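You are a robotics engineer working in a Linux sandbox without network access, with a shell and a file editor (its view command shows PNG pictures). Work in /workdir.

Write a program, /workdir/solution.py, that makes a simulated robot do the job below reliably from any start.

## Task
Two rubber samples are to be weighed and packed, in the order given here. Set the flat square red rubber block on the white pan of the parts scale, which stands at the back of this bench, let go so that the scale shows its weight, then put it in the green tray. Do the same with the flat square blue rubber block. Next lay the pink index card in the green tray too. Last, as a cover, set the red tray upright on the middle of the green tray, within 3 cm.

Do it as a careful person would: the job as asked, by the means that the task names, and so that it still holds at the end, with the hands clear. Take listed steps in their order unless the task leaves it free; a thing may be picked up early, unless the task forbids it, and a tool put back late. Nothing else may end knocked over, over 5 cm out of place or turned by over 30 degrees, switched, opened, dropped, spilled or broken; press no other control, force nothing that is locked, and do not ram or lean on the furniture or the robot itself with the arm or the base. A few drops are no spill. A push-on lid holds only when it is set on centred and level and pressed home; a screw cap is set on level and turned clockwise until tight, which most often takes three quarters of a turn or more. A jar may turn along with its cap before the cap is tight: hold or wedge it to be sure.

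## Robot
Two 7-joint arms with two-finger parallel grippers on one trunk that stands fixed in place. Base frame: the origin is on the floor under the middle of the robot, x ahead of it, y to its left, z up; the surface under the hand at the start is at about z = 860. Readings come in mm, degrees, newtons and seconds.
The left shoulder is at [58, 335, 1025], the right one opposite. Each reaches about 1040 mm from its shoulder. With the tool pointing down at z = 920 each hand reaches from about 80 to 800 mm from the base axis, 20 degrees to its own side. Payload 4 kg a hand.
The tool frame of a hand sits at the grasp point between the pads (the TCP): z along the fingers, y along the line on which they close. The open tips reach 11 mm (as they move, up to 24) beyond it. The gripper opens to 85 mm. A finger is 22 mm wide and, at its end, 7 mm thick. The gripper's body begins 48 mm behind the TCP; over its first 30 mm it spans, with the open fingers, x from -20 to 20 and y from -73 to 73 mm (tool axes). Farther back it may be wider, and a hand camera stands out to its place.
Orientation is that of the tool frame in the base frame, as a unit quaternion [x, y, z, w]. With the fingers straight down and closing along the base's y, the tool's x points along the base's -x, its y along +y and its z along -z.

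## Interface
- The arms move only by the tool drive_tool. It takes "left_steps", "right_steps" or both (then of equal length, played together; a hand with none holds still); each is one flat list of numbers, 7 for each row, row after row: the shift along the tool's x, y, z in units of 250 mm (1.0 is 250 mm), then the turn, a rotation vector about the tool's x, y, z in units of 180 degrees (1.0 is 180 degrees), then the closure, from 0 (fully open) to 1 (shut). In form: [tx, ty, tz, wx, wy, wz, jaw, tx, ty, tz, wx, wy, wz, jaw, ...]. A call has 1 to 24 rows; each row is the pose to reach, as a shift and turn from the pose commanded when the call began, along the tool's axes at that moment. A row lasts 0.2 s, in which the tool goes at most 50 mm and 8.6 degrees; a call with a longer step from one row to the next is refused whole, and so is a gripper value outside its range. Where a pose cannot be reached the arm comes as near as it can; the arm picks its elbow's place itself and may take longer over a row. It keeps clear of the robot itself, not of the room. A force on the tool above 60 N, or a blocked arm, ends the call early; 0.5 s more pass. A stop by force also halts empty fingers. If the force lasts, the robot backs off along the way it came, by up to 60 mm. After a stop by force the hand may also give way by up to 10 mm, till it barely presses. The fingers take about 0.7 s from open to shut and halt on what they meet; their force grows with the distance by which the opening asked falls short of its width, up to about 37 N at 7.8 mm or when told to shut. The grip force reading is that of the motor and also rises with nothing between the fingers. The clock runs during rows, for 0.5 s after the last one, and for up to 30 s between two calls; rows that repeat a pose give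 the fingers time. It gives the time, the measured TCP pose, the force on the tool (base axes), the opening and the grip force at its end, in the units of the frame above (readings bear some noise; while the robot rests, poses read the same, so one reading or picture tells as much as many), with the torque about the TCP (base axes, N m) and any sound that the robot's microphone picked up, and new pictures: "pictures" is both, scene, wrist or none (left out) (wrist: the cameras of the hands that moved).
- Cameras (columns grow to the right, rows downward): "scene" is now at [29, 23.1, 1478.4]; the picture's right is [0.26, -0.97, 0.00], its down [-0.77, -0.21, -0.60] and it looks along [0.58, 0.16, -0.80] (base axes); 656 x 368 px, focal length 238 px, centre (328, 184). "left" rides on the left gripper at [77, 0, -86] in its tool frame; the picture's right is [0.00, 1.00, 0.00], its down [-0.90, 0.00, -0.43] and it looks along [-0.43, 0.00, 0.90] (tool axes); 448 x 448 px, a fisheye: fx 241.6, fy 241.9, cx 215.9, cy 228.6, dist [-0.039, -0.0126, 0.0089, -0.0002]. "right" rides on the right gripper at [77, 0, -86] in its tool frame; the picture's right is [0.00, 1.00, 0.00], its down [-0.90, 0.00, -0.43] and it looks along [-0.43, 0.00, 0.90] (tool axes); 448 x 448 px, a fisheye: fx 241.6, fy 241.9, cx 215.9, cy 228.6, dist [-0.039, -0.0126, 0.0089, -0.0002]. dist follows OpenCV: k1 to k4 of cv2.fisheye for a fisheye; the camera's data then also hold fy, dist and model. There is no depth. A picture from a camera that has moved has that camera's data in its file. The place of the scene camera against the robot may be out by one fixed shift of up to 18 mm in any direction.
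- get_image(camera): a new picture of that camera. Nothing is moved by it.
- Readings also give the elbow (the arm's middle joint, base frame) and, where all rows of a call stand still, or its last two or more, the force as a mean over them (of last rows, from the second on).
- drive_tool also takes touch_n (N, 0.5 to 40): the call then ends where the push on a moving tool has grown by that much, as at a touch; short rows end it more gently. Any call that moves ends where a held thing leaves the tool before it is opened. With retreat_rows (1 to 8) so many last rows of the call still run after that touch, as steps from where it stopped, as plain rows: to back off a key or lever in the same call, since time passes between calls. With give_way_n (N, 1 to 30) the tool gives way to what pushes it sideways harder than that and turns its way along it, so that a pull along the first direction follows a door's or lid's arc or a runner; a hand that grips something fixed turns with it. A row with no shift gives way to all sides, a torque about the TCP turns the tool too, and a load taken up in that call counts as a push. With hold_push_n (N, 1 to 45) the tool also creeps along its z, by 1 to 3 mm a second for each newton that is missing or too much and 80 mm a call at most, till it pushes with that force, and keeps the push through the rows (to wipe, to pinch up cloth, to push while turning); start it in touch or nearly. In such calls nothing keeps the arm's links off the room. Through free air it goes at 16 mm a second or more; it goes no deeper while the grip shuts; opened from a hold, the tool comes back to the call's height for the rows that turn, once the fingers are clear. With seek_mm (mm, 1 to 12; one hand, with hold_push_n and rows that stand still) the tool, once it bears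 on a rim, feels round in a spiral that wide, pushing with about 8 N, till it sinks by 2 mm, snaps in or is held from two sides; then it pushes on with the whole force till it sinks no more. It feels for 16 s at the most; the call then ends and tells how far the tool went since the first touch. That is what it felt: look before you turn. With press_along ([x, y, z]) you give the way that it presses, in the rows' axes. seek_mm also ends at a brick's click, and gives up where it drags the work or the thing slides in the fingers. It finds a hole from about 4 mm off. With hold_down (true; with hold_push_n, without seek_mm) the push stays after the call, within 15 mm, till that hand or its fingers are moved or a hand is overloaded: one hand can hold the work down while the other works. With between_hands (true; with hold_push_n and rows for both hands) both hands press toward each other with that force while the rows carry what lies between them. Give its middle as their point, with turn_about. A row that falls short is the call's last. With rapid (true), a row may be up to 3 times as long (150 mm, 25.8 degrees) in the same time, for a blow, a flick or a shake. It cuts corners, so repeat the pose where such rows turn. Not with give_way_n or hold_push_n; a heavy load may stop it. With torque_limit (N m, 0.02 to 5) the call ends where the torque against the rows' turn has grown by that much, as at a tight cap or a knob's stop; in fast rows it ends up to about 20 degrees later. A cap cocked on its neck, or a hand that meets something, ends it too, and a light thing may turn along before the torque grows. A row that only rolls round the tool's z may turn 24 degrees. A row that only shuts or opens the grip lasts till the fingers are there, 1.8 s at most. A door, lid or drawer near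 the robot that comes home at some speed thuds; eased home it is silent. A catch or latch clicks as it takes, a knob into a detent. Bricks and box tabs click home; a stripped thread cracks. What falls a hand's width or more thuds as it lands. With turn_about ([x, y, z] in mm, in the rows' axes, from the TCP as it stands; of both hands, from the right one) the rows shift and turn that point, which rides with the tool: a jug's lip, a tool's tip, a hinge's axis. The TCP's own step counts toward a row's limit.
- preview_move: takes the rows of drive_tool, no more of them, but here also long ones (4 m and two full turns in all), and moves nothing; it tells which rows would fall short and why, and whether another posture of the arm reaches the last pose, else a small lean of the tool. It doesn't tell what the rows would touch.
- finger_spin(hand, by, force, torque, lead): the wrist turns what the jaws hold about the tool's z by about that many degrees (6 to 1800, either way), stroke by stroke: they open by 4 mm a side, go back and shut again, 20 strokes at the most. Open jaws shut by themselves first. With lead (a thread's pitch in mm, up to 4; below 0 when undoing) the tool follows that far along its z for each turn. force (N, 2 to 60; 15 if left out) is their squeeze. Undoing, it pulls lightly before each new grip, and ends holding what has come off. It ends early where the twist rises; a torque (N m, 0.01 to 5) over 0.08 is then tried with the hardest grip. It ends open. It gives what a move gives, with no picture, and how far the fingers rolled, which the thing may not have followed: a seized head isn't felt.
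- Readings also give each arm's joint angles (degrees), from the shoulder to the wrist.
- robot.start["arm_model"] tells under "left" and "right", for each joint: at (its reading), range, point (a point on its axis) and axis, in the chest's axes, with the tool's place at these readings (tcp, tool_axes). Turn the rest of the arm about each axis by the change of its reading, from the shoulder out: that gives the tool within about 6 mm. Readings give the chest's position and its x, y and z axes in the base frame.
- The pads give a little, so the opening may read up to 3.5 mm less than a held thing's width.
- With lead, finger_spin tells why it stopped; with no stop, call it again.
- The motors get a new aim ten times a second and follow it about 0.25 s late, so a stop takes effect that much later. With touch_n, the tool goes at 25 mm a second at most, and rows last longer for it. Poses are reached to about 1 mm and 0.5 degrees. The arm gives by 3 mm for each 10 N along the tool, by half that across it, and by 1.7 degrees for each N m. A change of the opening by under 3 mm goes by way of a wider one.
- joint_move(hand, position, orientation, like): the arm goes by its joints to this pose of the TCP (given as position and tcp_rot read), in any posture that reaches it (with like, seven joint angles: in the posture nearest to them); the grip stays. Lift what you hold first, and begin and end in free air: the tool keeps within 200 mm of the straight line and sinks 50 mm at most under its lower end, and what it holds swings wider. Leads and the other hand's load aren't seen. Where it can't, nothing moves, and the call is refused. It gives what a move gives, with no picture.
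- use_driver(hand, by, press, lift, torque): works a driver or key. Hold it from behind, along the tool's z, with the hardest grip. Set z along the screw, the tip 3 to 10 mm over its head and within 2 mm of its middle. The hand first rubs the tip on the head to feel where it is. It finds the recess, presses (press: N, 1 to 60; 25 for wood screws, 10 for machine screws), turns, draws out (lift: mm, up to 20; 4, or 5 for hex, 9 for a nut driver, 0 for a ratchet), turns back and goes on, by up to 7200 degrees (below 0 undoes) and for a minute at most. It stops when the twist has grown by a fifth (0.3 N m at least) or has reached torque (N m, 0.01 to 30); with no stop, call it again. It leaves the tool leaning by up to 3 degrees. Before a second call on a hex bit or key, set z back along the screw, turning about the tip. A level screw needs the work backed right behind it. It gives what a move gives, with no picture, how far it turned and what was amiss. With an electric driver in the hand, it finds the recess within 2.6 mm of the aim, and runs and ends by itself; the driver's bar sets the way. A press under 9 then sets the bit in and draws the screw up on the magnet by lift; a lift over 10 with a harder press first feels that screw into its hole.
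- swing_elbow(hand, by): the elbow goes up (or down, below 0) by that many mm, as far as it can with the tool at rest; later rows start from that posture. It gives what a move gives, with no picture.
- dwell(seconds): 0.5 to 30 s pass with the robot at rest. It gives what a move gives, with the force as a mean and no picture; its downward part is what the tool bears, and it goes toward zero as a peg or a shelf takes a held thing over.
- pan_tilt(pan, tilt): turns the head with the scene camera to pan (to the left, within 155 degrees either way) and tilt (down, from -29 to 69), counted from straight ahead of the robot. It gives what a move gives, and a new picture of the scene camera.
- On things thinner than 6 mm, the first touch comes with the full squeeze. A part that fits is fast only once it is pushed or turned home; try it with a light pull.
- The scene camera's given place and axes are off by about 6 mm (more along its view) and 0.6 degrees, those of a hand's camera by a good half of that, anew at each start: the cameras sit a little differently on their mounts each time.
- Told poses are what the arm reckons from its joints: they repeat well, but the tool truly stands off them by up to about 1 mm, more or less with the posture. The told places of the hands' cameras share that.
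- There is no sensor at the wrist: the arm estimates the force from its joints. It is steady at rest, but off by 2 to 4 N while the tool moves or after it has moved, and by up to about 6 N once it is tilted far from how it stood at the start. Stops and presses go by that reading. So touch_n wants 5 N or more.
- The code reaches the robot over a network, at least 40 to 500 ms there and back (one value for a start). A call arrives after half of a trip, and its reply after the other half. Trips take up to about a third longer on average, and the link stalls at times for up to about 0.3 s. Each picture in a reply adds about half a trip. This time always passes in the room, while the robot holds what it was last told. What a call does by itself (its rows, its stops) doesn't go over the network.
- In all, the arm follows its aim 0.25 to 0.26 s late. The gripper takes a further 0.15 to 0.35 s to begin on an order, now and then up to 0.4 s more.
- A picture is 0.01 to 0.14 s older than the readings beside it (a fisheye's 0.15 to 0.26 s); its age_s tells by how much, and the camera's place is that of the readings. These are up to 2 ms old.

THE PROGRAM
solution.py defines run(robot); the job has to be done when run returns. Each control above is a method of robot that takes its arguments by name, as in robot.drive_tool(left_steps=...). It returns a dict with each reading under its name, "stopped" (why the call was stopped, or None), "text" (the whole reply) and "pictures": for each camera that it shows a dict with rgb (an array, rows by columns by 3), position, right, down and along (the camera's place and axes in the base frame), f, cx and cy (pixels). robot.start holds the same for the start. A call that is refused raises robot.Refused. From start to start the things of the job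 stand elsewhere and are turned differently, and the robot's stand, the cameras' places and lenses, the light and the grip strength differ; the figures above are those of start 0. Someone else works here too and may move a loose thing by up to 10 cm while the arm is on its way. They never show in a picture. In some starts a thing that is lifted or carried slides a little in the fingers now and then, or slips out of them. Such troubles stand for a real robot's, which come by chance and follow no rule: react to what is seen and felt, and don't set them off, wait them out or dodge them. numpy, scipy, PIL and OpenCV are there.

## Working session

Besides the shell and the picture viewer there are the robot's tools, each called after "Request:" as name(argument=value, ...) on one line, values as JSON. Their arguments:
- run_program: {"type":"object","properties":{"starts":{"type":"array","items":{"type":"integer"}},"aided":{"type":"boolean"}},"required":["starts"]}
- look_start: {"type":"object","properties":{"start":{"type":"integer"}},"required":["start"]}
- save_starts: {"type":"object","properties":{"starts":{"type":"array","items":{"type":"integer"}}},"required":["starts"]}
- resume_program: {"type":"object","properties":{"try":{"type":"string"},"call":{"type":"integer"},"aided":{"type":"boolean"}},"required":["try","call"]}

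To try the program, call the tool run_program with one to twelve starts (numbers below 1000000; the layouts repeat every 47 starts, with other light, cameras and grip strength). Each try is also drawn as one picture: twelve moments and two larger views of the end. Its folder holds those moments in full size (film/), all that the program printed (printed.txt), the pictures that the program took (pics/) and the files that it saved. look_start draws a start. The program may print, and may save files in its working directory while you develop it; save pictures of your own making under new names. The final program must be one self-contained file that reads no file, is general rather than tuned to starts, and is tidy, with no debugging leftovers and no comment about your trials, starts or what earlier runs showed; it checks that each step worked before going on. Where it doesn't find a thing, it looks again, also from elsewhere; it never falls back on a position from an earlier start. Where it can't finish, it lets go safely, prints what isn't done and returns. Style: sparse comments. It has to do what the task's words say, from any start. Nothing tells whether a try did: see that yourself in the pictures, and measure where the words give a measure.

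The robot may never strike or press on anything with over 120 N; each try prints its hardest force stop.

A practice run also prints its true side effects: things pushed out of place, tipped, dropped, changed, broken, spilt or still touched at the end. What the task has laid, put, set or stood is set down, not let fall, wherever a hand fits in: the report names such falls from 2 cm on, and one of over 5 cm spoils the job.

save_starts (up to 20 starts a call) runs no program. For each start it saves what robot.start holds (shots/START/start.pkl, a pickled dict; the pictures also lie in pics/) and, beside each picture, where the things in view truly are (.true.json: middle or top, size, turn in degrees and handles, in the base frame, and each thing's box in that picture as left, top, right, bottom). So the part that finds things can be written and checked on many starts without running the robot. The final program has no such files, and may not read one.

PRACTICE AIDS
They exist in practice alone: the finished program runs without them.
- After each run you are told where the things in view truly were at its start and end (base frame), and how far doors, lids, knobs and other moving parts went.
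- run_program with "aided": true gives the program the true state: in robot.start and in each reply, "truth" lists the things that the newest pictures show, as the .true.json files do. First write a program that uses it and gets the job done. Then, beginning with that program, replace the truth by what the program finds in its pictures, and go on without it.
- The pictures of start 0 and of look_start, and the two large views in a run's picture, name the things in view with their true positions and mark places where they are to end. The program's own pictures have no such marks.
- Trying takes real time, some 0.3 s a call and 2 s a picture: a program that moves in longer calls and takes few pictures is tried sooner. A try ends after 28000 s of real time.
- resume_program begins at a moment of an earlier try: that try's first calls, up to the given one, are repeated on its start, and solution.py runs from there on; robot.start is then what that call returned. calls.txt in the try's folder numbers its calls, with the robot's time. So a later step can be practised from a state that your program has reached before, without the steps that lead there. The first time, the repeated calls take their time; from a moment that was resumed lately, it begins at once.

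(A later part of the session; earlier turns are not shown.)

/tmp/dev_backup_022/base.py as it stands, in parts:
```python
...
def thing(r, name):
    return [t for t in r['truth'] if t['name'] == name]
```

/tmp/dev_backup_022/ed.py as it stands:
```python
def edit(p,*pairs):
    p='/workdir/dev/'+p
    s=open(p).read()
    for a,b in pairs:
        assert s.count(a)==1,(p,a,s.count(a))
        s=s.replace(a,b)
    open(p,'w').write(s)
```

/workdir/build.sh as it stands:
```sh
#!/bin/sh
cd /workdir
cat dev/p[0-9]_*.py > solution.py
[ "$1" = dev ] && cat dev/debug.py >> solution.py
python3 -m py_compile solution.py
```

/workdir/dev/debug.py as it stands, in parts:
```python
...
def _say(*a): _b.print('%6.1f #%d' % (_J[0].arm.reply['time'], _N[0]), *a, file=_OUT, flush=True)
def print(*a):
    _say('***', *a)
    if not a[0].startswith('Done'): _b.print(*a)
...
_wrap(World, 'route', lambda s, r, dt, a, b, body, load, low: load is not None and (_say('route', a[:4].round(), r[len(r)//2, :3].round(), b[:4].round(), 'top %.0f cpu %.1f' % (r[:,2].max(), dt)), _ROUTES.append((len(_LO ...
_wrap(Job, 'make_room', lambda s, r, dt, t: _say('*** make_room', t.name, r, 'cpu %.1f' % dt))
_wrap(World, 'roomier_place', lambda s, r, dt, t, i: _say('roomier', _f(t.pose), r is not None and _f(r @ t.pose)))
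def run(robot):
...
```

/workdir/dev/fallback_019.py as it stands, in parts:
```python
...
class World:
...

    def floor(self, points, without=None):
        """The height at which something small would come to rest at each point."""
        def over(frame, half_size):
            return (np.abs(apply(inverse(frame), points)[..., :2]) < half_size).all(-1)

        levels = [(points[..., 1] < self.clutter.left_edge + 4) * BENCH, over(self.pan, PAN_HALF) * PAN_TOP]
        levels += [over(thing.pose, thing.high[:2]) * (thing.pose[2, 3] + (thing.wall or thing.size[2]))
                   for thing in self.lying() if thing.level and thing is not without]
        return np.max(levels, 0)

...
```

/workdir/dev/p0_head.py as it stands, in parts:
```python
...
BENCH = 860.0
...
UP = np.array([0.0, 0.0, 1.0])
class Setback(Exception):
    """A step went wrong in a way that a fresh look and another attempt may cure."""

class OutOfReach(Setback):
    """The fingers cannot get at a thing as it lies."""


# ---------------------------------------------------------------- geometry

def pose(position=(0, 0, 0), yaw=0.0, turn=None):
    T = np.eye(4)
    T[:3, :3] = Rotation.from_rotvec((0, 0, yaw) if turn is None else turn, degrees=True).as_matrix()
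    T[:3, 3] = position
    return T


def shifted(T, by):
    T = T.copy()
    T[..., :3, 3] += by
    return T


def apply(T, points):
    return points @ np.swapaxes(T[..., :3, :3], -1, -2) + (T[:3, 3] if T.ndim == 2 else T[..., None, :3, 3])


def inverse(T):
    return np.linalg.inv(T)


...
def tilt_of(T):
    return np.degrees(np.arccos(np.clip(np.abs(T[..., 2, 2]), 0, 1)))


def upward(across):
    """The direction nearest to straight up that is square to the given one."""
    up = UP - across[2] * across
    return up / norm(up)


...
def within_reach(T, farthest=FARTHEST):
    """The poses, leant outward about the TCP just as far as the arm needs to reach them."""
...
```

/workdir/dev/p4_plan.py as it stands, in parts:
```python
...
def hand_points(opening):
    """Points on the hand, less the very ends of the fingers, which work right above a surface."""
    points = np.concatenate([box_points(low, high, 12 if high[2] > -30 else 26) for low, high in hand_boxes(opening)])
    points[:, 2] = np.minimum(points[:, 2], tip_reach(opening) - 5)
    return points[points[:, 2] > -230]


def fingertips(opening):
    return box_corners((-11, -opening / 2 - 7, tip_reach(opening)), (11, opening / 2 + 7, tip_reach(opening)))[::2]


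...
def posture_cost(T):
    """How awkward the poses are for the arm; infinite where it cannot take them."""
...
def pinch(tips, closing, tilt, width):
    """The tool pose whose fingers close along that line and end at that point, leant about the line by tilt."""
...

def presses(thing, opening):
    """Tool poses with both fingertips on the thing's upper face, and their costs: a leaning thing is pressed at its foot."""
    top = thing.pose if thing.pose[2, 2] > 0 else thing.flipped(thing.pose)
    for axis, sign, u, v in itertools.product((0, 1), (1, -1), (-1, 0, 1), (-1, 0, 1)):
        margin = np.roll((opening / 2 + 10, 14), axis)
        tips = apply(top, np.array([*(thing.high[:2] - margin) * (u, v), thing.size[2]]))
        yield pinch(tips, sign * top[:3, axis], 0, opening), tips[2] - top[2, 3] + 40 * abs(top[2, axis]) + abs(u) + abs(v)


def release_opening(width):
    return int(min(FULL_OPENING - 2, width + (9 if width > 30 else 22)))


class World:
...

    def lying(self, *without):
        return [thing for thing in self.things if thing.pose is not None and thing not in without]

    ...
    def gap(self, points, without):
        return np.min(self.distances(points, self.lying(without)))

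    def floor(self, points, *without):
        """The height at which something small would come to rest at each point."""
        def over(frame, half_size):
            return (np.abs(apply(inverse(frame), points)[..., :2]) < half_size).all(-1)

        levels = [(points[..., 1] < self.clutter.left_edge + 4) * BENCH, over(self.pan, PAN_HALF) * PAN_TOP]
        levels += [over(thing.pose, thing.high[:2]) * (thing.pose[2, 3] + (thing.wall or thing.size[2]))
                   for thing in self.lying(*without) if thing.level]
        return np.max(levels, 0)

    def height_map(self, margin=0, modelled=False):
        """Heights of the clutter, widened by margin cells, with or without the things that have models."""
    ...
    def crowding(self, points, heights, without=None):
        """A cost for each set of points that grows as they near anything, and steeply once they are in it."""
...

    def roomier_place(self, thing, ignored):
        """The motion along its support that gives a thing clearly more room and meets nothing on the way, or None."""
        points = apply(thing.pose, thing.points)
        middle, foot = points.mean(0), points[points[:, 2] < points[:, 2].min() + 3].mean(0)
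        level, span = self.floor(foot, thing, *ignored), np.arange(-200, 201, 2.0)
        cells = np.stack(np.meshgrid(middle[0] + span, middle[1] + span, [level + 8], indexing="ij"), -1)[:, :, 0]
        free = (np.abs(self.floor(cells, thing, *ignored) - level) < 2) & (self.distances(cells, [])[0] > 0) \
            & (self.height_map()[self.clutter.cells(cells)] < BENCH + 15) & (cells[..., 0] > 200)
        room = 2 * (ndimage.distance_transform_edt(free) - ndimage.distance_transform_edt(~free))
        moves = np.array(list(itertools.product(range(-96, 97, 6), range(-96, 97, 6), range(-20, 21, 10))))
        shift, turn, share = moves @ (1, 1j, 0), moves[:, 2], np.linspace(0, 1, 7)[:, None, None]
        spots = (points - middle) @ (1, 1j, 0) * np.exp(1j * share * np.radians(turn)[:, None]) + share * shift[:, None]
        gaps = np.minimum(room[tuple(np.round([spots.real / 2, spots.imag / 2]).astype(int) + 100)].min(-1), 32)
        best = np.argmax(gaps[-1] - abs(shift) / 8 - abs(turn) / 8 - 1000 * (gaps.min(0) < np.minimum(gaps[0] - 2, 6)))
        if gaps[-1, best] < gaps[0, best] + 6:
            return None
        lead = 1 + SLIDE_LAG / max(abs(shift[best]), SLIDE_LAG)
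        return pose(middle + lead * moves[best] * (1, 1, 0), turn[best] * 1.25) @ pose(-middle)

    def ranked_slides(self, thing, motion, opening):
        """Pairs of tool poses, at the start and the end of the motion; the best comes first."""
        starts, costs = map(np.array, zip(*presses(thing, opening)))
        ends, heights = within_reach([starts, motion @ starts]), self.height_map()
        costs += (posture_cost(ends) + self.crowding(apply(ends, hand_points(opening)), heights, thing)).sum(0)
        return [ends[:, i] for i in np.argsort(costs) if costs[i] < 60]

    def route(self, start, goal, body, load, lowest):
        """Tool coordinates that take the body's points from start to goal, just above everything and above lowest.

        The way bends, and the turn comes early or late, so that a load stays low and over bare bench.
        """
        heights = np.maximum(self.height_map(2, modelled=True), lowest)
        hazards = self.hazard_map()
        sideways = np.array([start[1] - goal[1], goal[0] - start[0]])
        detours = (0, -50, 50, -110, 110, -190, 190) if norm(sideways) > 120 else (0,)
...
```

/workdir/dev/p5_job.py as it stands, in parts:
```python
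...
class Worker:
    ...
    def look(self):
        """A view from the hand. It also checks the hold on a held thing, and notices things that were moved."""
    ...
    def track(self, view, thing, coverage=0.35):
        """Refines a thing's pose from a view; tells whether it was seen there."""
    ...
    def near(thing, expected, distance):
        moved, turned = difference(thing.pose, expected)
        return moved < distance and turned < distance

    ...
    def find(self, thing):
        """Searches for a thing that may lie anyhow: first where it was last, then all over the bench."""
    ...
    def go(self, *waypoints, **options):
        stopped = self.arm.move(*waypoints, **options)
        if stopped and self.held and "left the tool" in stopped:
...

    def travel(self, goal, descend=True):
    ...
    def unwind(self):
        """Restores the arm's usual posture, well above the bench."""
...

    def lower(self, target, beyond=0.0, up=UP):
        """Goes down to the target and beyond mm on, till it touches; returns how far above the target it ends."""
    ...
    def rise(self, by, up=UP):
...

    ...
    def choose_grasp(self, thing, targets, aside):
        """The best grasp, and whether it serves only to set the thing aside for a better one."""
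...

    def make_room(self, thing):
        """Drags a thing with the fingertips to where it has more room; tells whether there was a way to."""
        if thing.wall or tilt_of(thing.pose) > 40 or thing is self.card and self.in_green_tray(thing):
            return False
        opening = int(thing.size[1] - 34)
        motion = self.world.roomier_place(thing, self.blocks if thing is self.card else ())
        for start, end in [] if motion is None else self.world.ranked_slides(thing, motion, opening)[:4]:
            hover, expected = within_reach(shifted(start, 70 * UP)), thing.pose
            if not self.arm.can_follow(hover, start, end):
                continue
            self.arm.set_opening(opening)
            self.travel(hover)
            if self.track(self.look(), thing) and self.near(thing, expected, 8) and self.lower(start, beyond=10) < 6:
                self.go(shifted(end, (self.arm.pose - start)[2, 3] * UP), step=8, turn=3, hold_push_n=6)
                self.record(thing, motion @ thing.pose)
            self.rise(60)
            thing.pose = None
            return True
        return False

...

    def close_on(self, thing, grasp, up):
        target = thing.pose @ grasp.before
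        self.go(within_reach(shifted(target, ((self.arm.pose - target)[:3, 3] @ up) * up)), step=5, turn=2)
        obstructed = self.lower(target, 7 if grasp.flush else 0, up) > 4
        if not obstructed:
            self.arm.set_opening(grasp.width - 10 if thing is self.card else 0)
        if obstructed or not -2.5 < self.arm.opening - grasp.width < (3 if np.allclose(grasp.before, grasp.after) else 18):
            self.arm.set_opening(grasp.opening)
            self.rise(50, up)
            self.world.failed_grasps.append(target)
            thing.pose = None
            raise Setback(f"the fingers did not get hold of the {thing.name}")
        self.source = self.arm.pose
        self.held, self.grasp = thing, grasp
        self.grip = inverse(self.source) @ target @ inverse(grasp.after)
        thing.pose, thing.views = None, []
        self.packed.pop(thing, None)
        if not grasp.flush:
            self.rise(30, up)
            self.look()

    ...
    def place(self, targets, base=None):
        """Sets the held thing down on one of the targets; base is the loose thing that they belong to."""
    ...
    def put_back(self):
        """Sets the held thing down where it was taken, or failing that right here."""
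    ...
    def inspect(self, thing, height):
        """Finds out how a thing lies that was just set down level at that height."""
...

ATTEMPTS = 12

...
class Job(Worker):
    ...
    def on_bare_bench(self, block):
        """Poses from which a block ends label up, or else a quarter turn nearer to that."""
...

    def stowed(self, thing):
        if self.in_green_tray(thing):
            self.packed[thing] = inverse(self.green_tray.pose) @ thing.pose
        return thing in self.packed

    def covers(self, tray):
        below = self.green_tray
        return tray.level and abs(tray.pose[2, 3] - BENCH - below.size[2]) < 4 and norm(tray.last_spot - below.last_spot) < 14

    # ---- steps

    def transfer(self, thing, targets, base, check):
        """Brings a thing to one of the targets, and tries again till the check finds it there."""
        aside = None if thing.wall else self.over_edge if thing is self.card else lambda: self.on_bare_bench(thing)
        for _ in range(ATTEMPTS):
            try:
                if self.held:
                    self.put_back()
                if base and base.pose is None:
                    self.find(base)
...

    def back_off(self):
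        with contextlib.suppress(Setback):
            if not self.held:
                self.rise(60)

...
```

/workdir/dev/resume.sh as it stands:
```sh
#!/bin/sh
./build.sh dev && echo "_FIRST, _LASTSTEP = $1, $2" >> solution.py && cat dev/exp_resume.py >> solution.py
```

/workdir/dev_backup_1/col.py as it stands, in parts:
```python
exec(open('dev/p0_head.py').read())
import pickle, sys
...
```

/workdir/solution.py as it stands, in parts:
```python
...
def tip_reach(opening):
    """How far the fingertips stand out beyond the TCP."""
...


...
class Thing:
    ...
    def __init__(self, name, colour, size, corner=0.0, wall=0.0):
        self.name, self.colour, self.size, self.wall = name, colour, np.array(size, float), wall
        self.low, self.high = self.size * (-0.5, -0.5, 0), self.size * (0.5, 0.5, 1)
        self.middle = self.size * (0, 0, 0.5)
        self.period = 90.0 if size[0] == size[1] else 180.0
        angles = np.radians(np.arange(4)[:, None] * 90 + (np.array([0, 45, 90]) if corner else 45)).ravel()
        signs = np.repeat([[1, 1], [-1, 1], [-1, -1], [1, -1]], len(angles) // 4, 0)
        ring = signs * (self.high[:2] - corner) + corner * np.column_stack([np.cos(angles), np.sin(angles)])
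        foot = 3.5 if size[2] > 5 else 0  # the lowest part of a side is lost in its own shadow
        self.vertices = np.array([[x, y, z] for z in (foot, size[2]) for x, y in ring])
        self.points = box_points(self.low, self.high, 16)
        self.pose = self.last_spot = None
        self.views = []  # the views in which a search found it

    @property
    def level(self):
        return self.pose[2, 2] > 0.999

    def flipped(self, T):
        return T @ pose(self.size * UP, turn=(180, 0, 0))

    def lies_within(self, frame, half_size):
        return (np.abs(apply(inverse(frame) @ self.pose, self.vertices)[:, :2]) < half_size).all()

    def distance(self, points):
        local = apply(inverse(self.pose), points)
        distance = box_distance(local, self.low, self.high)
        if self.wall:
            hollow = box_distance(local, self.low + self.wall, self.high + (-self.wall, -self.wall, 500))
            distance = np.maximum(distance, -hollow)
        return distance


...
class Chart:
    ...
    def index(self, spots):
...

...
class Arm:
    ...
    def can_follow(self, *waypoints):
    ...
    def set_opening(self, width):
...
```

View /workdir/dev/m.png

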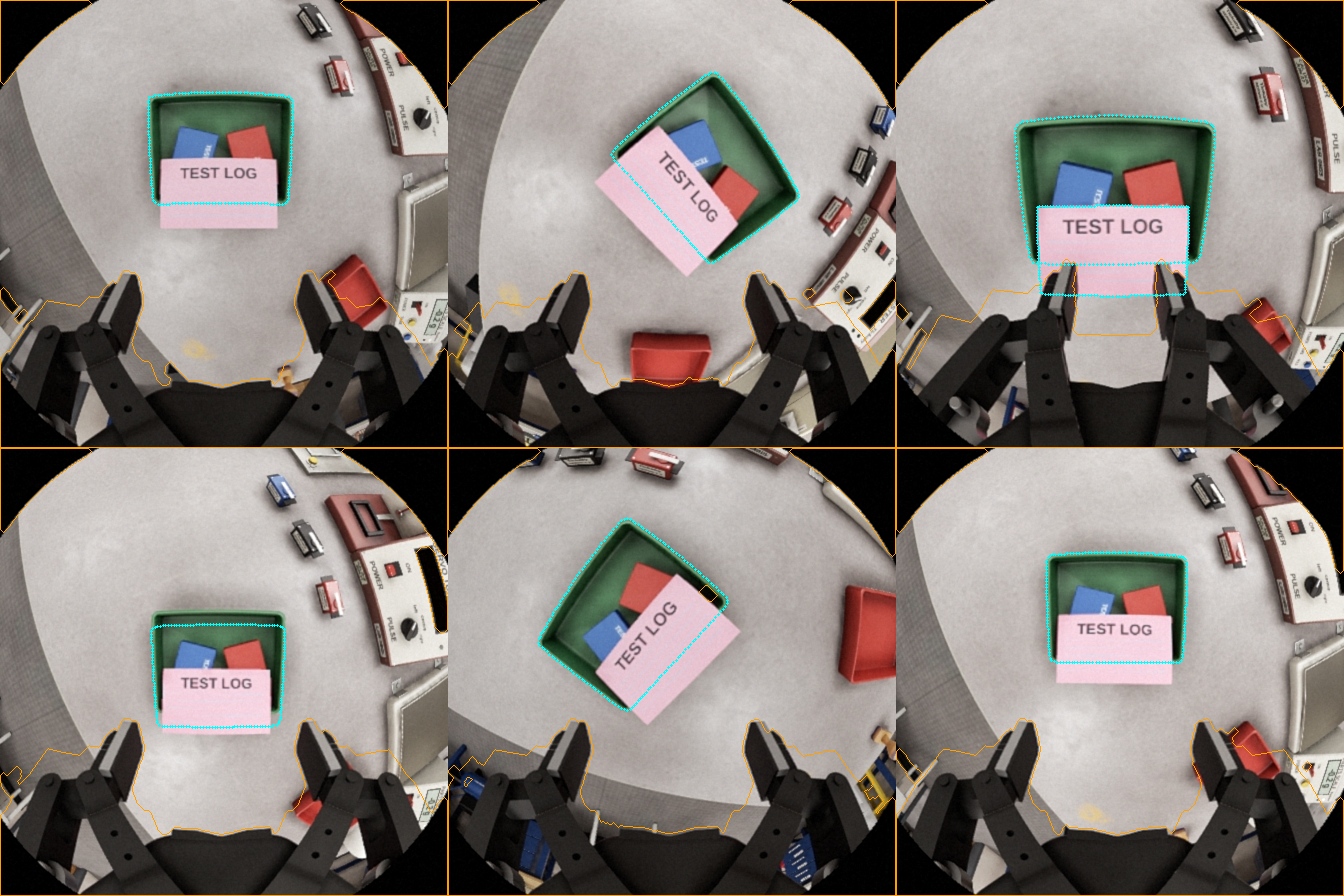

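```bash
cd /workdir && cat > /tmp/e.py <<'EOF'
exec(open('dev/ed.py').read())
import re
def between(f,a,b,new):
    s=open('dev/'+f).read(); i=s.index(a); k=s.index(b,i); open('dev/'+f,'w').write(s[:i]+new+s[k:])
edit('p0_head.py',
('''

class OutOfReach(Setback):
    """The fingers cannot get at a thing as it lies."""
''',''),
('''        self.views = []  # the views in which a search found it
''','''        self.views = []  # the views in which a search found it
        self.nudges = 0
'''),
('''    def flipped(self, T):''','''    @property
    def foot(self):
        points = apply(self.pose, self.points)
        return points[points[:, 2] < points[:, 2].min() + 3].mean(0)

    def flipped(self, T):'''),
('''    def distance(self, points):''','''    def contains(self, point):
        return self.pose is not None and (np.abs(apply(inverse(self.pose), point)[:2]) < self.high[:2]).all()

    def distance(self, points):'''))
between('p4_plan.py','def presses(','def release_opening','''def drags(thing, motion, opening):
    """Strokes with both fingertips on the thing's upper face, and their costs; a leaning thing is pressed at its foot."""
    top = thing.pose if thing.pose[2, 2] > 0 else thing.flipped(thing.pose)
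    for axis, sign, u, v in itertools.product((0, 1), (1, -1), (-1, 0, 1), (-1, 0, 1)):
        margin = np.roll((opening / 2 + 10, 14), axis)
        tips = apply(top, np.array([*(thing.high[:2] - margin) * (u, v), thing.size[2]]))
        start = pinch(tips, sign * top[:3, axis], 0, opening)
        yield within_reach([start, motion @ start]), tips[2] - top[2, 3] + 40 * abs(top[2, axis]) + abs(u) + abs(v)


def tucks(thing, tray):
    """Strokes of the shut fingers, just above the rim, that push what juts out over it into the tray; and their costs."""
    for side, half in zip((0, 90, 180, 270), tuple(tray.high[:2]) * 2):
        wall = tray.pose @ pose(yaw=side) @ pose((half - tray.wall, 0, tray.size[2]))
        points = apply(inverse(wall) @ thing.pose, thing.points)
        jut = points[:, 0].max()
        along = points[points[:, 0] > jut - 8, 1].mean()
        for sign in (1, -1) if jut > 0 else ():
            ends = within_reach([wall @ pinch(np.array([x, along, 0]), np.array([0.0, sign, 0]), 0, 0) for x in (jut + 24, 6)])
            ends[:, 2, 3] += wall[2, 3] + 1 - apply(ends, fingertips(0))[..., 2].min(-1)
            yield ends, 30 - jut / 2


''')
between('p4_plan.py','    def roomier_place(','        cells = np.stack','''    def roomier_place(self, thing):
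        """The motion along its support that gives a thing clearly more room and meets nothing on the way, or None."""
        points = apply(thing.pose, thing.points)
        middle, level, span = points.mean(0), self.floor(thing.foot, thing), np.arange(-200, 201, 2.0)
''')
between('p4_plan.py','    def ranked_slides(','    def route(','''    def ranked_strokes(self, thing, strokes, opening):
        heights = self.height_map()
        ranked = [(cost + (posture_cost(ends) + self.crowding(apply(ends, hand_points(opening)), heights, thing)).sum(), ends)
                  for ends, cost in strokes]
        return [ends for cost, ends in sorted(ranked, key=lambda stroke: stroke[0]) if cost < 90]

''')
edit('p4_plan.py',("self.floor(cells, thing, *ignored)","self.floor(cells, thing)"),
("def lying(self, *without):","def lying(self, without=None):"),("and thing not in without]","and thing is not without]"),
("def floor(self, points, *without):","def floor(self, points, without=None):"),("self.lying(*without)","self.lying(without)"))
between('p5_job.py','    def make_room(','    def close_on(','''    def cramped(self, thing, grasp):
        return not grasp or self.world.gap(apply(thing.pose @ grasp.before, hand_points(grasp.opening)), thing) < 3

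    def nudge(self, thing):
        """Shifts a thing with the fingertips to where it lies better; tells whether there was a way to."""
        if thing.wall or thing.nudges >= 4 or tilt_of(thing.pose) > 50 or self.red_tray.contains(thing.foot):
            return False
        if self.green_tray.contains(thing.foot):  # to press on it here would drag the tray along
            opening, beyond, contact = 0, 0, {"touch_n": 8}
            strokes = tucks(thing, self.green_tray) if thing is self.card else []
        else:
            opening, beyond, contact = int(thing.size[1] - 34), 10, {"hold_push_n": 6}
            motion = self.world.roomier_place(thing)
            strokes = [] if motion is None else drags(thing, motion, opening)
        for start, end in self.world.ranked_strokes(thing, strokes, opening)[:4]:
            hover, expected = within_reach(shifted(start, 70 * UP)), thing.pose
            if not self.arm.can_follow(hover, start, end):
                continue
            self.arm.set_opening(opening)
            self.travel(hover)
            if self.track(self.look(), thing, 0.25) and self.near(thing, expected, 8) and self.lower(start, beyond) < 6:
                thing.nudges += 1
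                self.go(end, step=8, turn=3, **contact)
                thing.last_spot = thing.last_spot + (end - start)[:2, 3]
            self.rise(60)
            thing.pose = None
            return True
        return False

    def pick(self, thing, grasp):
        """Picks a thing up, unless a closer look shows that it lies elsewhere; tells whether it did."""
        self.arm.set_opening(grasp.opening)
        tool, expected = thing.pose @ grasp.before, thing.pose
        up = upward(tool[:3, 1])
        tips = apply(tool, tip_reach(grasp.width) * UP)
        clear = np.clip(((apply(thing.pose, thing.points) - tips) @ up).max(), 2, 35)
        self.travel(shifted(tool, (clear + 75) * up))
        if not self.track(self.look(), thing):
            thing.pose = None
        elif self.near(thing, expected, 10):
            expected = thing.pose
            self.go(within_reach(shifted(thing.pose @ grasp.before, (clear + 10) * up)), step=15, turn=3)
            if self.track(self.look(), thing, 0.25) and self.near(thing, expected, 4):
                self.close_on(thing, grasp, up)
                return True
            self.rise(50, up)
        return False

''')
between('p5_job.py','    def stowed(','    def covers(','''    def stowed(self, thing):
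        tray = self.green_tray
        if thing.pose[2, 2] < 0.97 or apply(thing.pose, thing.points)[:, 2].max() > BENCH + tray.size[2] \\
                or not thing.lies_within(tray.pose, tray.high[:2]):
            return False
        self.packed[thing] = inverse(tray.pose) @ thing.pose
        return True

''')
between('p5_job.py','    def transfer(','    def back_off(','''    def advance(self, thing, targets, base, check):
        """Does what brings a thing nearer to one of its targets; tells whether the check then finds it there."""
        if self.held:
            self.put_back()
        if self.arm.wound_up:
            self.unwind()
        for needed in base, thing:
            if needed and needed.pose is None:
                self.find(needed)
        aside = None if thing.wall else self.over_edge if thing is self.card else lambda: self.on_bare_bench(thing)
        grasp, detour = self.choose_grasp(thing, targets, aside)
        if self.cramped(thing, grasp):
            if check(thing):
                return True
            if self.nudge(thing):
                return False
        if not grasp:
            thing.pose = None
            raise Setback(f"no grasp on the {thing.name} is in reach")
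        if not self.pick(thing, grasp):
            return False
        if not detour:
            self.place(targets, base)
            self.inspect(thing, targets()[0][0, 2, 3])
            if not check(thing):
                raise Setback(f"the {thing.name} does not lie as it should")
            return True
        self.place(aside)
        if thing is self.card:
            self.inspect(thing, BENCH)
        else:
            thing.pose = None
        return False

    def transfer(self, *step):
        setbacks = 0
        for _ in range(MOST_MOVES):
            try:
                if self.advance(*step):
                    return True
            except Setback as setback:
                print(f"Setback: {setback}.")
                self.back_off()
                setbacks += 1
                if setbacks == MOST_SETBACKS:
                    break
        return False

''')
edit('p5_job.py',("ATTEMPTS = 12","MOST_MOVES, MOST_SETBACKS = 30, 10"))
s=open('dev/debug.py').read()
s=s.replace("'make_room', lambda s, r, dt, t: _say('*** make_room'","'nudge', lambda s, r, dt, t: _say('*** nudge'").replace("lambda s, r, dt, t, i: _say('roomier'","lambda s, r, dt, t: _say('roomier'")
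open('dev/debug.py','w').write(s)
EOF
python3 /tmp/e.py && dev/resume.sh 4 5 && python3 -m pyflakes solution.py 2>/dev/null | head
```

```text
Traceback (most recent call last):
  File "/tmp/e.py", line 5, in <module>
    edit('p0_head.py',
    ~~~~^^^^^^^^^^^^^^
  File "<string>", line 5, in edit
AssertionError: ('/workdir/dev/p0_head.py', '        self.views = []  # the views in which a search found it\n', 0)
```

Request:
resume_program(try="022_start955", call=275, aided=true)

```text
start 955: the program ran to its end; ended at 824 s after 112 calls; force stops 0; side effects: none; picture: runs/025_start955/film.png
truly, at the start (base frame, mm): rubber sample middle [863.0, 181.0, 868.0], turned 135.0 degrees; parts scale pan top [485.0, -255.0, 898.0], turned -180.0 degrees; green parts tray middle [717.0, 75.0, 877.0], turned 69.0 degrees; rubber sample middle [373.0, 114.0, 868.0], turned 91.0 degrees; index card middle [362.0, 221.0, 861.0], turned -97.0 degrees; red parts tray middle [418.0, -42.0, 877.0], turned 24.0 degrees; parts scale power switch middle [358.0, -188.0, 927.0], turned to 44.0 degrees (shut 0.0, open 44.0); parts scale tare button middle [305.0, -189.0, 917.0], slid to -0.0 (shut 0.0, open 3.0); parts scale hold button middle [252.0, -189.0, 917.0], slid to -0.0 (shut 0.0, open 3.0); rubber stamp middle [240.0, 100.0, 899.0], turned -180.0 degrees; nose cone middle [240.0, -84.0, 897.0], turned 177.0 degrees; parts scale load cell middle [485.0, -255.0, 895.0], slid to 0.0 (shut -1.0, open 4.0); parts scale cord middle [296.0, -414.0, 874.0]; servo tester pulse dial middle [693.0, -186.0, 921.0], turned to 0.0 degrees (shut 0.0, open 100.0); parts scale plug middle [285.0, -496.0, 960.0], turned 180.0 degrees
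truly, at the end (base frame, mm): rubber sample middle [705.0, 45.0, 872.0], turned 85.0 degrees; parts scale pan top [485.0, -255.0, 898.0], turned -180.0 degrees; green parts tray middle [717.0, 75.0, 877.0], turned 69.0 degrees; rubber sample middle [726.0, 102.0, 872.0], turned 144.0 degrees; index card middle [673.0, 94.0, 893.0], turned -111.0 degrees; red parts tray middle [418.0, -42.0, 877.0], turned 24.0 degrees; parts scale hold button middle [252.0, -189.0, 917.0], slid to -0.0 (shut 0.0, open 3.0); parts scale tare button middle [305.0, -189.0, 917.0], slid to -0.0 (shut 0.0, open 3.0); parts scale power switch middle [358.0, -188.0, 927.0], turned to 44.0 degrees (shut 0.0, open 44.0); nose cone middle [240.0, -84.0, 897.0], turned 177.0 degrees; parts scale cord middle [296.0, -414.0, 874.0]; parts scale plug middle [285.0, -496.0, 960.0], turned 180.0 degrees; parts scale load cell middle [485.0, -255.0, 895.0], slid to -0.0 (shut -1.0, open 4.0); rubber stamp middle [240.0, 100.0, 899.0], turned -180.0 degrees
truly, parts that move: parts scale power switch turns from 0 (shut) to 44 (open) degrees: 44 at the start, 44 to 44 on the way, 44 at the end; parts scale tare button slides from 0 (shut) to 3 (open) mm: -0 at the start, -0 to -0 on the way, -0 at the end; parts scale hold button slides from 0 (shut) to 3 (open) mm: -0 at the start, -0 to -0 on the way, -0 at the end; parts scale load cell slides from -1 (shut) to 4 (open) mm: 0 at the start, 0 to 0 on the way, -0 at the end; servo tester pulse dial turns from 0 (shut) to 100 (open) degrees: 0 at the start, 0 to 0 on the way, 0 at the end; hardness tester zero button slides from 0 (shut) to 3 (open) mm: -0 at the start, -0 to -0 on the way, -0 at the end; hardness tester ram slides from 0 (shut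) to 46 (open) mm: 0 at the start, 0 to 0 on the way, 0 at the end; servo tester power switch turns from 0 (shut) to 44 (open) degrees: -0 at the start, -0 to -0 on the way, -0 at the end
Setback: the arm was stopped on its way (out of reach).
Not done: weigh the red block; put the red block in the green tray; weigh the blue block; put the blue block in the green tray; lay the index card in the green tray; set the red tray on the green tray
```

Request:
resume_program(try="022_start956", call=394, aided=true)

```text
start 956: the program ran to its end; ended at 1120 s after 214 calls; force stops 0; side effects: none; picture: runs/026_start956/film.png
truly, at the start (base frame, mm): rubber sample middle [829.0, 194.0, 868.0], turned 3.0 degrees; parts scale pan top [535.0, -255.0, 898.0], turned 180.0 degrees; green parts tray middle [691.0, 235.0, 877.0], turned 93.0 degrees; rubber sample middle [279.0, 271.0, 868.0], turned 32.0 degrees; index card middle [456.0, 229.0, 861.0], turned 75.0 degrees; red parts tray middle [614.0, -22.0, 877.0], turned -169.0 degrees; parts scale power switch middle [408.0, -188.0, 927.0], turned to 44.0 degrees (shut 0.0, open 44.0); parts scale tare button middle [355.0, -189.0, 917.0], slid to -0.0 (shut 0.0, open 3.0); parts scale hold button middle [302.0, -189.0, 917.0], slid to -0.0 (shut 0.0, open 3.0); nose cone middle [290.0, 22.0, 897.0], turned 177.0 degrees; parts scale load cell middle [535.0, -255.0, 895.0], slid to 0.0 (shut -1.0, open 4.0); rubber stamp middle [290.0, 100.0, 899.0], turned 180.0 degrees; servo tester pulse dial middle [743.0, -186.0, 921.0], turned to 0.0 degrees (shut 0.0, open 100.0); servo middle [810.0, 12.0, 878.0], turned 175.0 degrees; servo tester power switch middle [823.0, -180.0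, 920.0], turned to -0.0 degrees (shut 0.0, open 44.0); parts scale cord middle [345.0, -414.0, 874.0]
truly, at the end (base frame, mm): parts scale pan top [535.0, -255.0, 898.0], turned 180.0 degrees; green parts tray middle [691.0, 235.0, 877.0], turned 93.0 degrees; red parts tray middle [693.0, 235.0, 912.0], turned -87.0 degrees; parts scale plug middle [335.0, -496.0, 960.0], turned 180.0 degrees; servo middle [810.0, 12.0, 878.0], turned 175.0 degrees; servo middle [890.0, 12.0, 878.0], turned -173.0 degrees; parts scale cord middle [345.0, -414.0, 874.0]; servo middle [970.0, 12.0, 878.0], turned -178.0 degrees; servo tester pulse dial middle [743.0, -186.0, 921.0], turned to 0.0 degrees (shut 0.0, open 100.0)
truly, parts that move: parts scale power switch turns from 0 (shut) to 44 (open) degrees: 44 at the start, 44 to 44 on the way, 44 at the end; parts scale tare button slides from 0 (shut) to 3 (open) mm: -0 at the start, -0 to -0 on the way, -0 at the end; parts scale hold button slides from 0 (shut) to 3 (open) mm: -0 at the start, -0 to -0 on the way, -0 at the end; parts scale load cell slides from -1 (shut) to 4 (open) mm: 0 at the start, 0 to 0.2 on the way, -0 at the end; servo tester pulse dial turns from 0 (shut) to 100 (open) degrees: 0 at the start, 0 to 0 on the way, 0 at the end; servo tester power switch turns from 0 (shut) to 44 (open) degrees: -0 at the start, -0 to -0 on the way, -0 at the end; preparation bench spare motor drawer slides from 0 (shut) to 328 (open) mm: 0 at the start, 0 to 0 on the way, 0 at the end; preparation bench coax adapter drawer slides from 0 (shut) to 328 (open) mm: 0 at the start, 0 to 0 on the way, 0 at the end
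Setback: no grasp on the red block is in reach.
Done: weigh the red block
Done: put the red block in the green tray
Setback: no grasp on the blue block is in reach.
Done: weigh the blue block
Done: put the blue block in the green tray
Done: lay the index card in the green tray
Done: set the red tray on the green tray
```

```bash
cd /workdir && ./build.sh && for r in 025_start955 026_start956; do awk '/ranked/{c=1} c' runs/$r/dev.txt | grep -v -E "ranked|route" | cut -c1-170 | head -32; echo; done
```

```text
awk: fatal: cannot open file `runs/025_start955/dev.txt' for reading: No such file or directory
awk: fatal: cannot open file `runs/026_start956/dev.txt' for reading: No such file or directory
```

```bash
cd /workdir && grep -n "self.views" dev/p0_head.py dev/p1_see.py | cat -A | cut -c1-140; grep -n "^class Thing\|^class OutOfReach\|^class Setback" dev/p*.py; cat dev/ed.py
```

```text
dev/p1_see.py:57:        self.views = []  # the views in which a search found it$
dev/p0_head.py:25:class Setback(Exception):
dev/p0_head.py:29:class OutOfReach(Setback):
dev/p1_see.py:42:class Thing:
def edit(p,*pairs):
    p='/workdir/dev/'+p
    s=open(p).read()
    for a,b in pairs:
        assert s.count(a)==1,(p,a,s.count(a))
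        s=s.replace(a,b)
    open(p,'w').write(s)
```

```bash
cd /workdir; ls; ls dev; wc -l dev/p*.py; cat /tmp/e.py
```

```text
__pycache__
build.sh
dev
dev_backup_1
pics
runs
shots
solution.py
start0
base.py
col.py
debug.py
e1.py
e2.py
ed.py
exp_card.py
exp_chaos.py
exp_drag.py
exp_drop.py
exp_expo.py
exp_joint.py
exp_near.py
exp_resume.py
fallback_019.py
lib.py
m.png
mont.py
p0_head.py
p1_see.py
p2_search.py
p3_arm.py
p4_plan.py
p5_job.py
resume.sh
sc0.png
sc1.png
sc2.png
sc3.png
sum.sh
t1.py
t10.py
t11.py
t12.py
t13.py
t14.py
t15.py
t16.py
t17.py
t2.py
t20.py
t3.py
t4.py
t5.py
t6.py
t7.py
t8.py
t9.py
tab.py
  135 dev/p0_head.py
  452 dev/p1_see.py
  120 dev/p2_search.py
  125 dev/p3_arm.py
  293 dev/p4_plan.py
  619 dev/p5_job.py
 1744 total
exec(open('dev/ed.py').read())
import re
def between(f,a,b,new):
    s=open('dev/'+f).read(); i=s.index(a); k=s.index(b,i); open('dev/'+f,'w').write(s[:i]+new+s[k:])
edit('p0_head.py',
('''

class OutOfReach(Setback):
    """The fingers cannot get at a thing as it lies."""
''',''),
('''        self.views = []  # the views in which a search found it
''','''        self.views = []  # the views in which a search found it
        self.nudges = 0
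'''),
('''    def flipped(self, T):''','''    @property
    def foot(self):
        points = apply(self.pose, self.points)
        return points[points[:, 2] < points[:, 2].min() + 3].mean(0)

    def flipped(self, T):'''),
('''    def distance(self, points):''','''    def contains(self, point):
        return self.pose is not None and (np.abs(apply(inverse(self.pose), point)[:2]) < self.high[:2]).all()

    def distance(self, points):'''))
between('p4_plan.py','def presses(','def release_opening','''def drags(thing, motion, opening):
    """Strokes with both fingertips on the thing's upper face, and their costs; a leaning thing is pressed at its foot."""
    top = thing.pose if thing.pose[2, 2] > 0 else thing.flipped(thing.pose)
    for axis, sign, u, v in itertools.product((0, 1), (1, -1), (-1, 0, 1), (-1, 0, 1)):
        margin = np.roll((opening / 2 + 10, 14), axis)
        tips = apply(top, np.array([*(thing.high[:2] - margin) * (u, v), thing.size[2]]))
        start = pinch(tips, sign * top[:3, axis], 0, opening)
        yield within_reach([start, motion @ start]), tips[2] - top[2, 3] + 40 * abs(top[2, axis]) + abs(u) + abs(v)


def tucks(thing, tray):
    """Strokes of the shut fingers, just above the rim, that push what juts out over it into the tray; and their costs."""
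    for side, half in zip((0, 90, 180, 270), tuple(tray.high[:2]) * 2):
        wall = tray.pose @ pose(yaw=side) @ pose((half - tray.wall, 0, tray.size[2]))
        points = apply(inverse(wall) @ thing.pose, thing.points)
        jut = points[:, 0].max()
        along = points[points[:, 0] > jut - 8, 1].mean()
        for sign in (1, -1) if jut > 0 else ():
            ends = within_reach([wall @ pinch(np.array([x, along, 0]), np.array([0.0, sign, 0]), 0, 0) for x in (jut + 24, 6)])
            ends[:, 2, 3] += wall[2, 3] + 1 - apply(ends, fingertips(0))[..., 2].min(-1)
            yield ends, 30 - jut / 2


''')
between('p4_plan.py','    def roomier_place(','        cells = np.stack','''    def roomier_place(self, thing):
        """The motion along its support that gives a thing clearly more room and meets nothing on the way, or None."""
        points = apply(thing.pose, thing.points)
        middle, level, span = points.mean(0), self.floor(thing.foot, thing), np.arange(-200, 201, 2.0)
''')
between('p4_plan.py','    def ranked_slides(','    def route(','''    def ranked_strokes(self, thing, strokes, opening):
        heights = self.height_map()
        ranked = [(cost + (posture_cost(ends) + self.crowding(apply(ends, hand_points(opening)), heights, thing)).sum(), ends)
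                  for ends, cost in strokes]
        return [ends for cost, ends in sorted(ranked, key=lambda stroke: stroke[0]) if cost < 90]

''')
edit('p4_plan.py',("self.floor(cells, thing, *ignored)","self.floor(cells, thing)"),
("def lying(self, *without):","def lying(self, without=None):"),("and thing not in without]","and thing is not without]"),
("def floor(self, points, *without):","def floor(self, points, without=None):"),("self.lying(*without)","self.lying(without)"))
between('p5_job.py','    def make_room(','    def close_on(','''    def cramped(self, thing, grasp):
        return not grasp or self.world.gap(apply(thing.pose @ grasp.before, hand_points(grasp.opening)), thing) < 3

    def nudge(self, thing):
        """Shifts a thing with the fingertips to where it lies better; tells whether there was a way to."""
        if thing.wall or thing.nudges >= 4 or tilt_of(thing.pose) > 50 or self.red_tray.contains(thing.foot):
            return False
        if self.green_tray.contains(thing.foot):  # to press on it here would drag the tray along
            opening, beyond, contact = 0, 0, {"touch_n": 8}
            strokes = tucks(thing, self.green_tray) if thing is self.card else []
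        else:
            opening, beyond, contact = int(thing.size[1] - 34), 10, {"hold_push_n": 6}
            motion = self.world.roomier_place(thing)
            strokes = [] if motion is None else drags(thing, motion, opening)
        for start, end in self.world.ranked_strokes(thing, strokes, opening)[:4]:
            hover, expected = within_reach(shifted(start, 70 * UP)), thing.pose
            if not self.arm.can_follow(hover, start, end):
                continue
            self.arm.set_opening(opening)
            self.travel(hover)
            if self.track(self.look(), thing, 0.25) and self.near(thing, expected, 8) and self.lower(start, beyond) < 6:
                thing.nudges += 1
                self.go(end, step=8, turn=3, **contact)
                thing.last_spot = thing.last_spot + (end - start)[:2, 3]
            self.rise(60)
            thing.pose = None
            return True
        return False

    def pick(self, thing, grasp):
        """Picks a thing up, unless a closer look shows that it lies elsewhere; tells whether it did."""
        self.arm.set_opening(grasp.opening)
        tool, expected = thing.pose @ grasp.before, thing.pose
        up = upward(tool[:3, 1])
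        tips = apply(tool, tip_reach(grasp.width) * UP)
        clear = np.clip(((apply(thing.pose, thing.points) - tips) @ up).max(), 2, 35)
        self.travel(shifted(tool, (clear + 75) * up))
        if not self.track(self.look(), thing):
            thing.pose = None
        elif self.near(thing, expected, 10):
            expected = thing.pose
            self.go(within_reach(shifted(thing.pose @ grasp.before, (clear + 10) * up)), step=15, turn=3)
            if self.track(self.look(), thing, 0.25) and self.near(thing, expected, 4):
                self.close_on(thing, grasp, up)
                return True
            self.rise(50, up)
        return False

''')
between('p5_job.py','    def stowed(','    def covers(','''    def stowed(self, thing):
        tray = self.green_tray
        if thing.pose[2, 2] < 0.97 or apply(thing.pose, thing.points)[:, 2].max() > BENCH + tray.size[2] \\
                or not thing.lies_within(tray.pose, tray.high[:2]):
            return False
        self.packed[thing] = inverse(tray.pose) @ thing.pose
        return True

''')
between('p5_job.py','    def transfer(','    def back_off(','''    def advance(self, thing, targets, base, check):
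        """Does what brings a thing nearer to one of its targets; tells whether the check then finds it there."""
        if self.held:
            self.put_back()
        if self.arm.wound_up:
            self.unwind()
        for needed in base, thing:
            if needed and needed.pose is None:
                self.find(needed)
        aside = None if thing.wall else self.over_edge if thing is self.card else lambda: self.on_bare_bench(thing)
        grasp, detour = self.choose_grasp(thing, targets, aside)
        if self.cramped(thing, grasp):
            if check(thing):
                return True
            if self.nudge(thing):
                return False
        if not grasp:
            thing.pose = None
            raise Setback(f"no grasp on the {thing.name} is in reach")
        if not self.pick(thing, grasp):
            return False
        if not detour:
            self.place(targets, base)
            self.inspect(thing, targets()[0][0, 2, 3])
            if not check(thing):
                raise Setback(f"the {thing.name} does not lie as it should")
            return True
        self.place(aside)
        if thing is self.card:
            self.inspect(thing, BENCH)
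        else:
            thing.pose = None
        return False

    def transfer(self, *step):
        setbacks = 0
        for _ in range(MOST_MOVES):
            try:
                if self.advance(*step):
                    return True
            except Setback as setback:
                print(f"Setback: {setback}.")
                self.back_off()
                setbacks += 1
                if setbacks == MOST_SETBACKS:
                    break
        return False

''')
edit('p5_job.py',("ATTEMPTS = 12","MOST_MOVES, MOST_SETBACKS = 30, 10"))
s=open('dev/debug.py').read()
s=s.replace("'make_room', lambda s, r, dt, t: _say('*** make_room'","'nudge', lambda s, r, dt, t: _say('*** nudge'").replace("lambda s, r, dt, t, i: _say('roomier'","lambda s, r, dt, t: _say('roomier'")
open('dev/debug.py','w').write(s)
```

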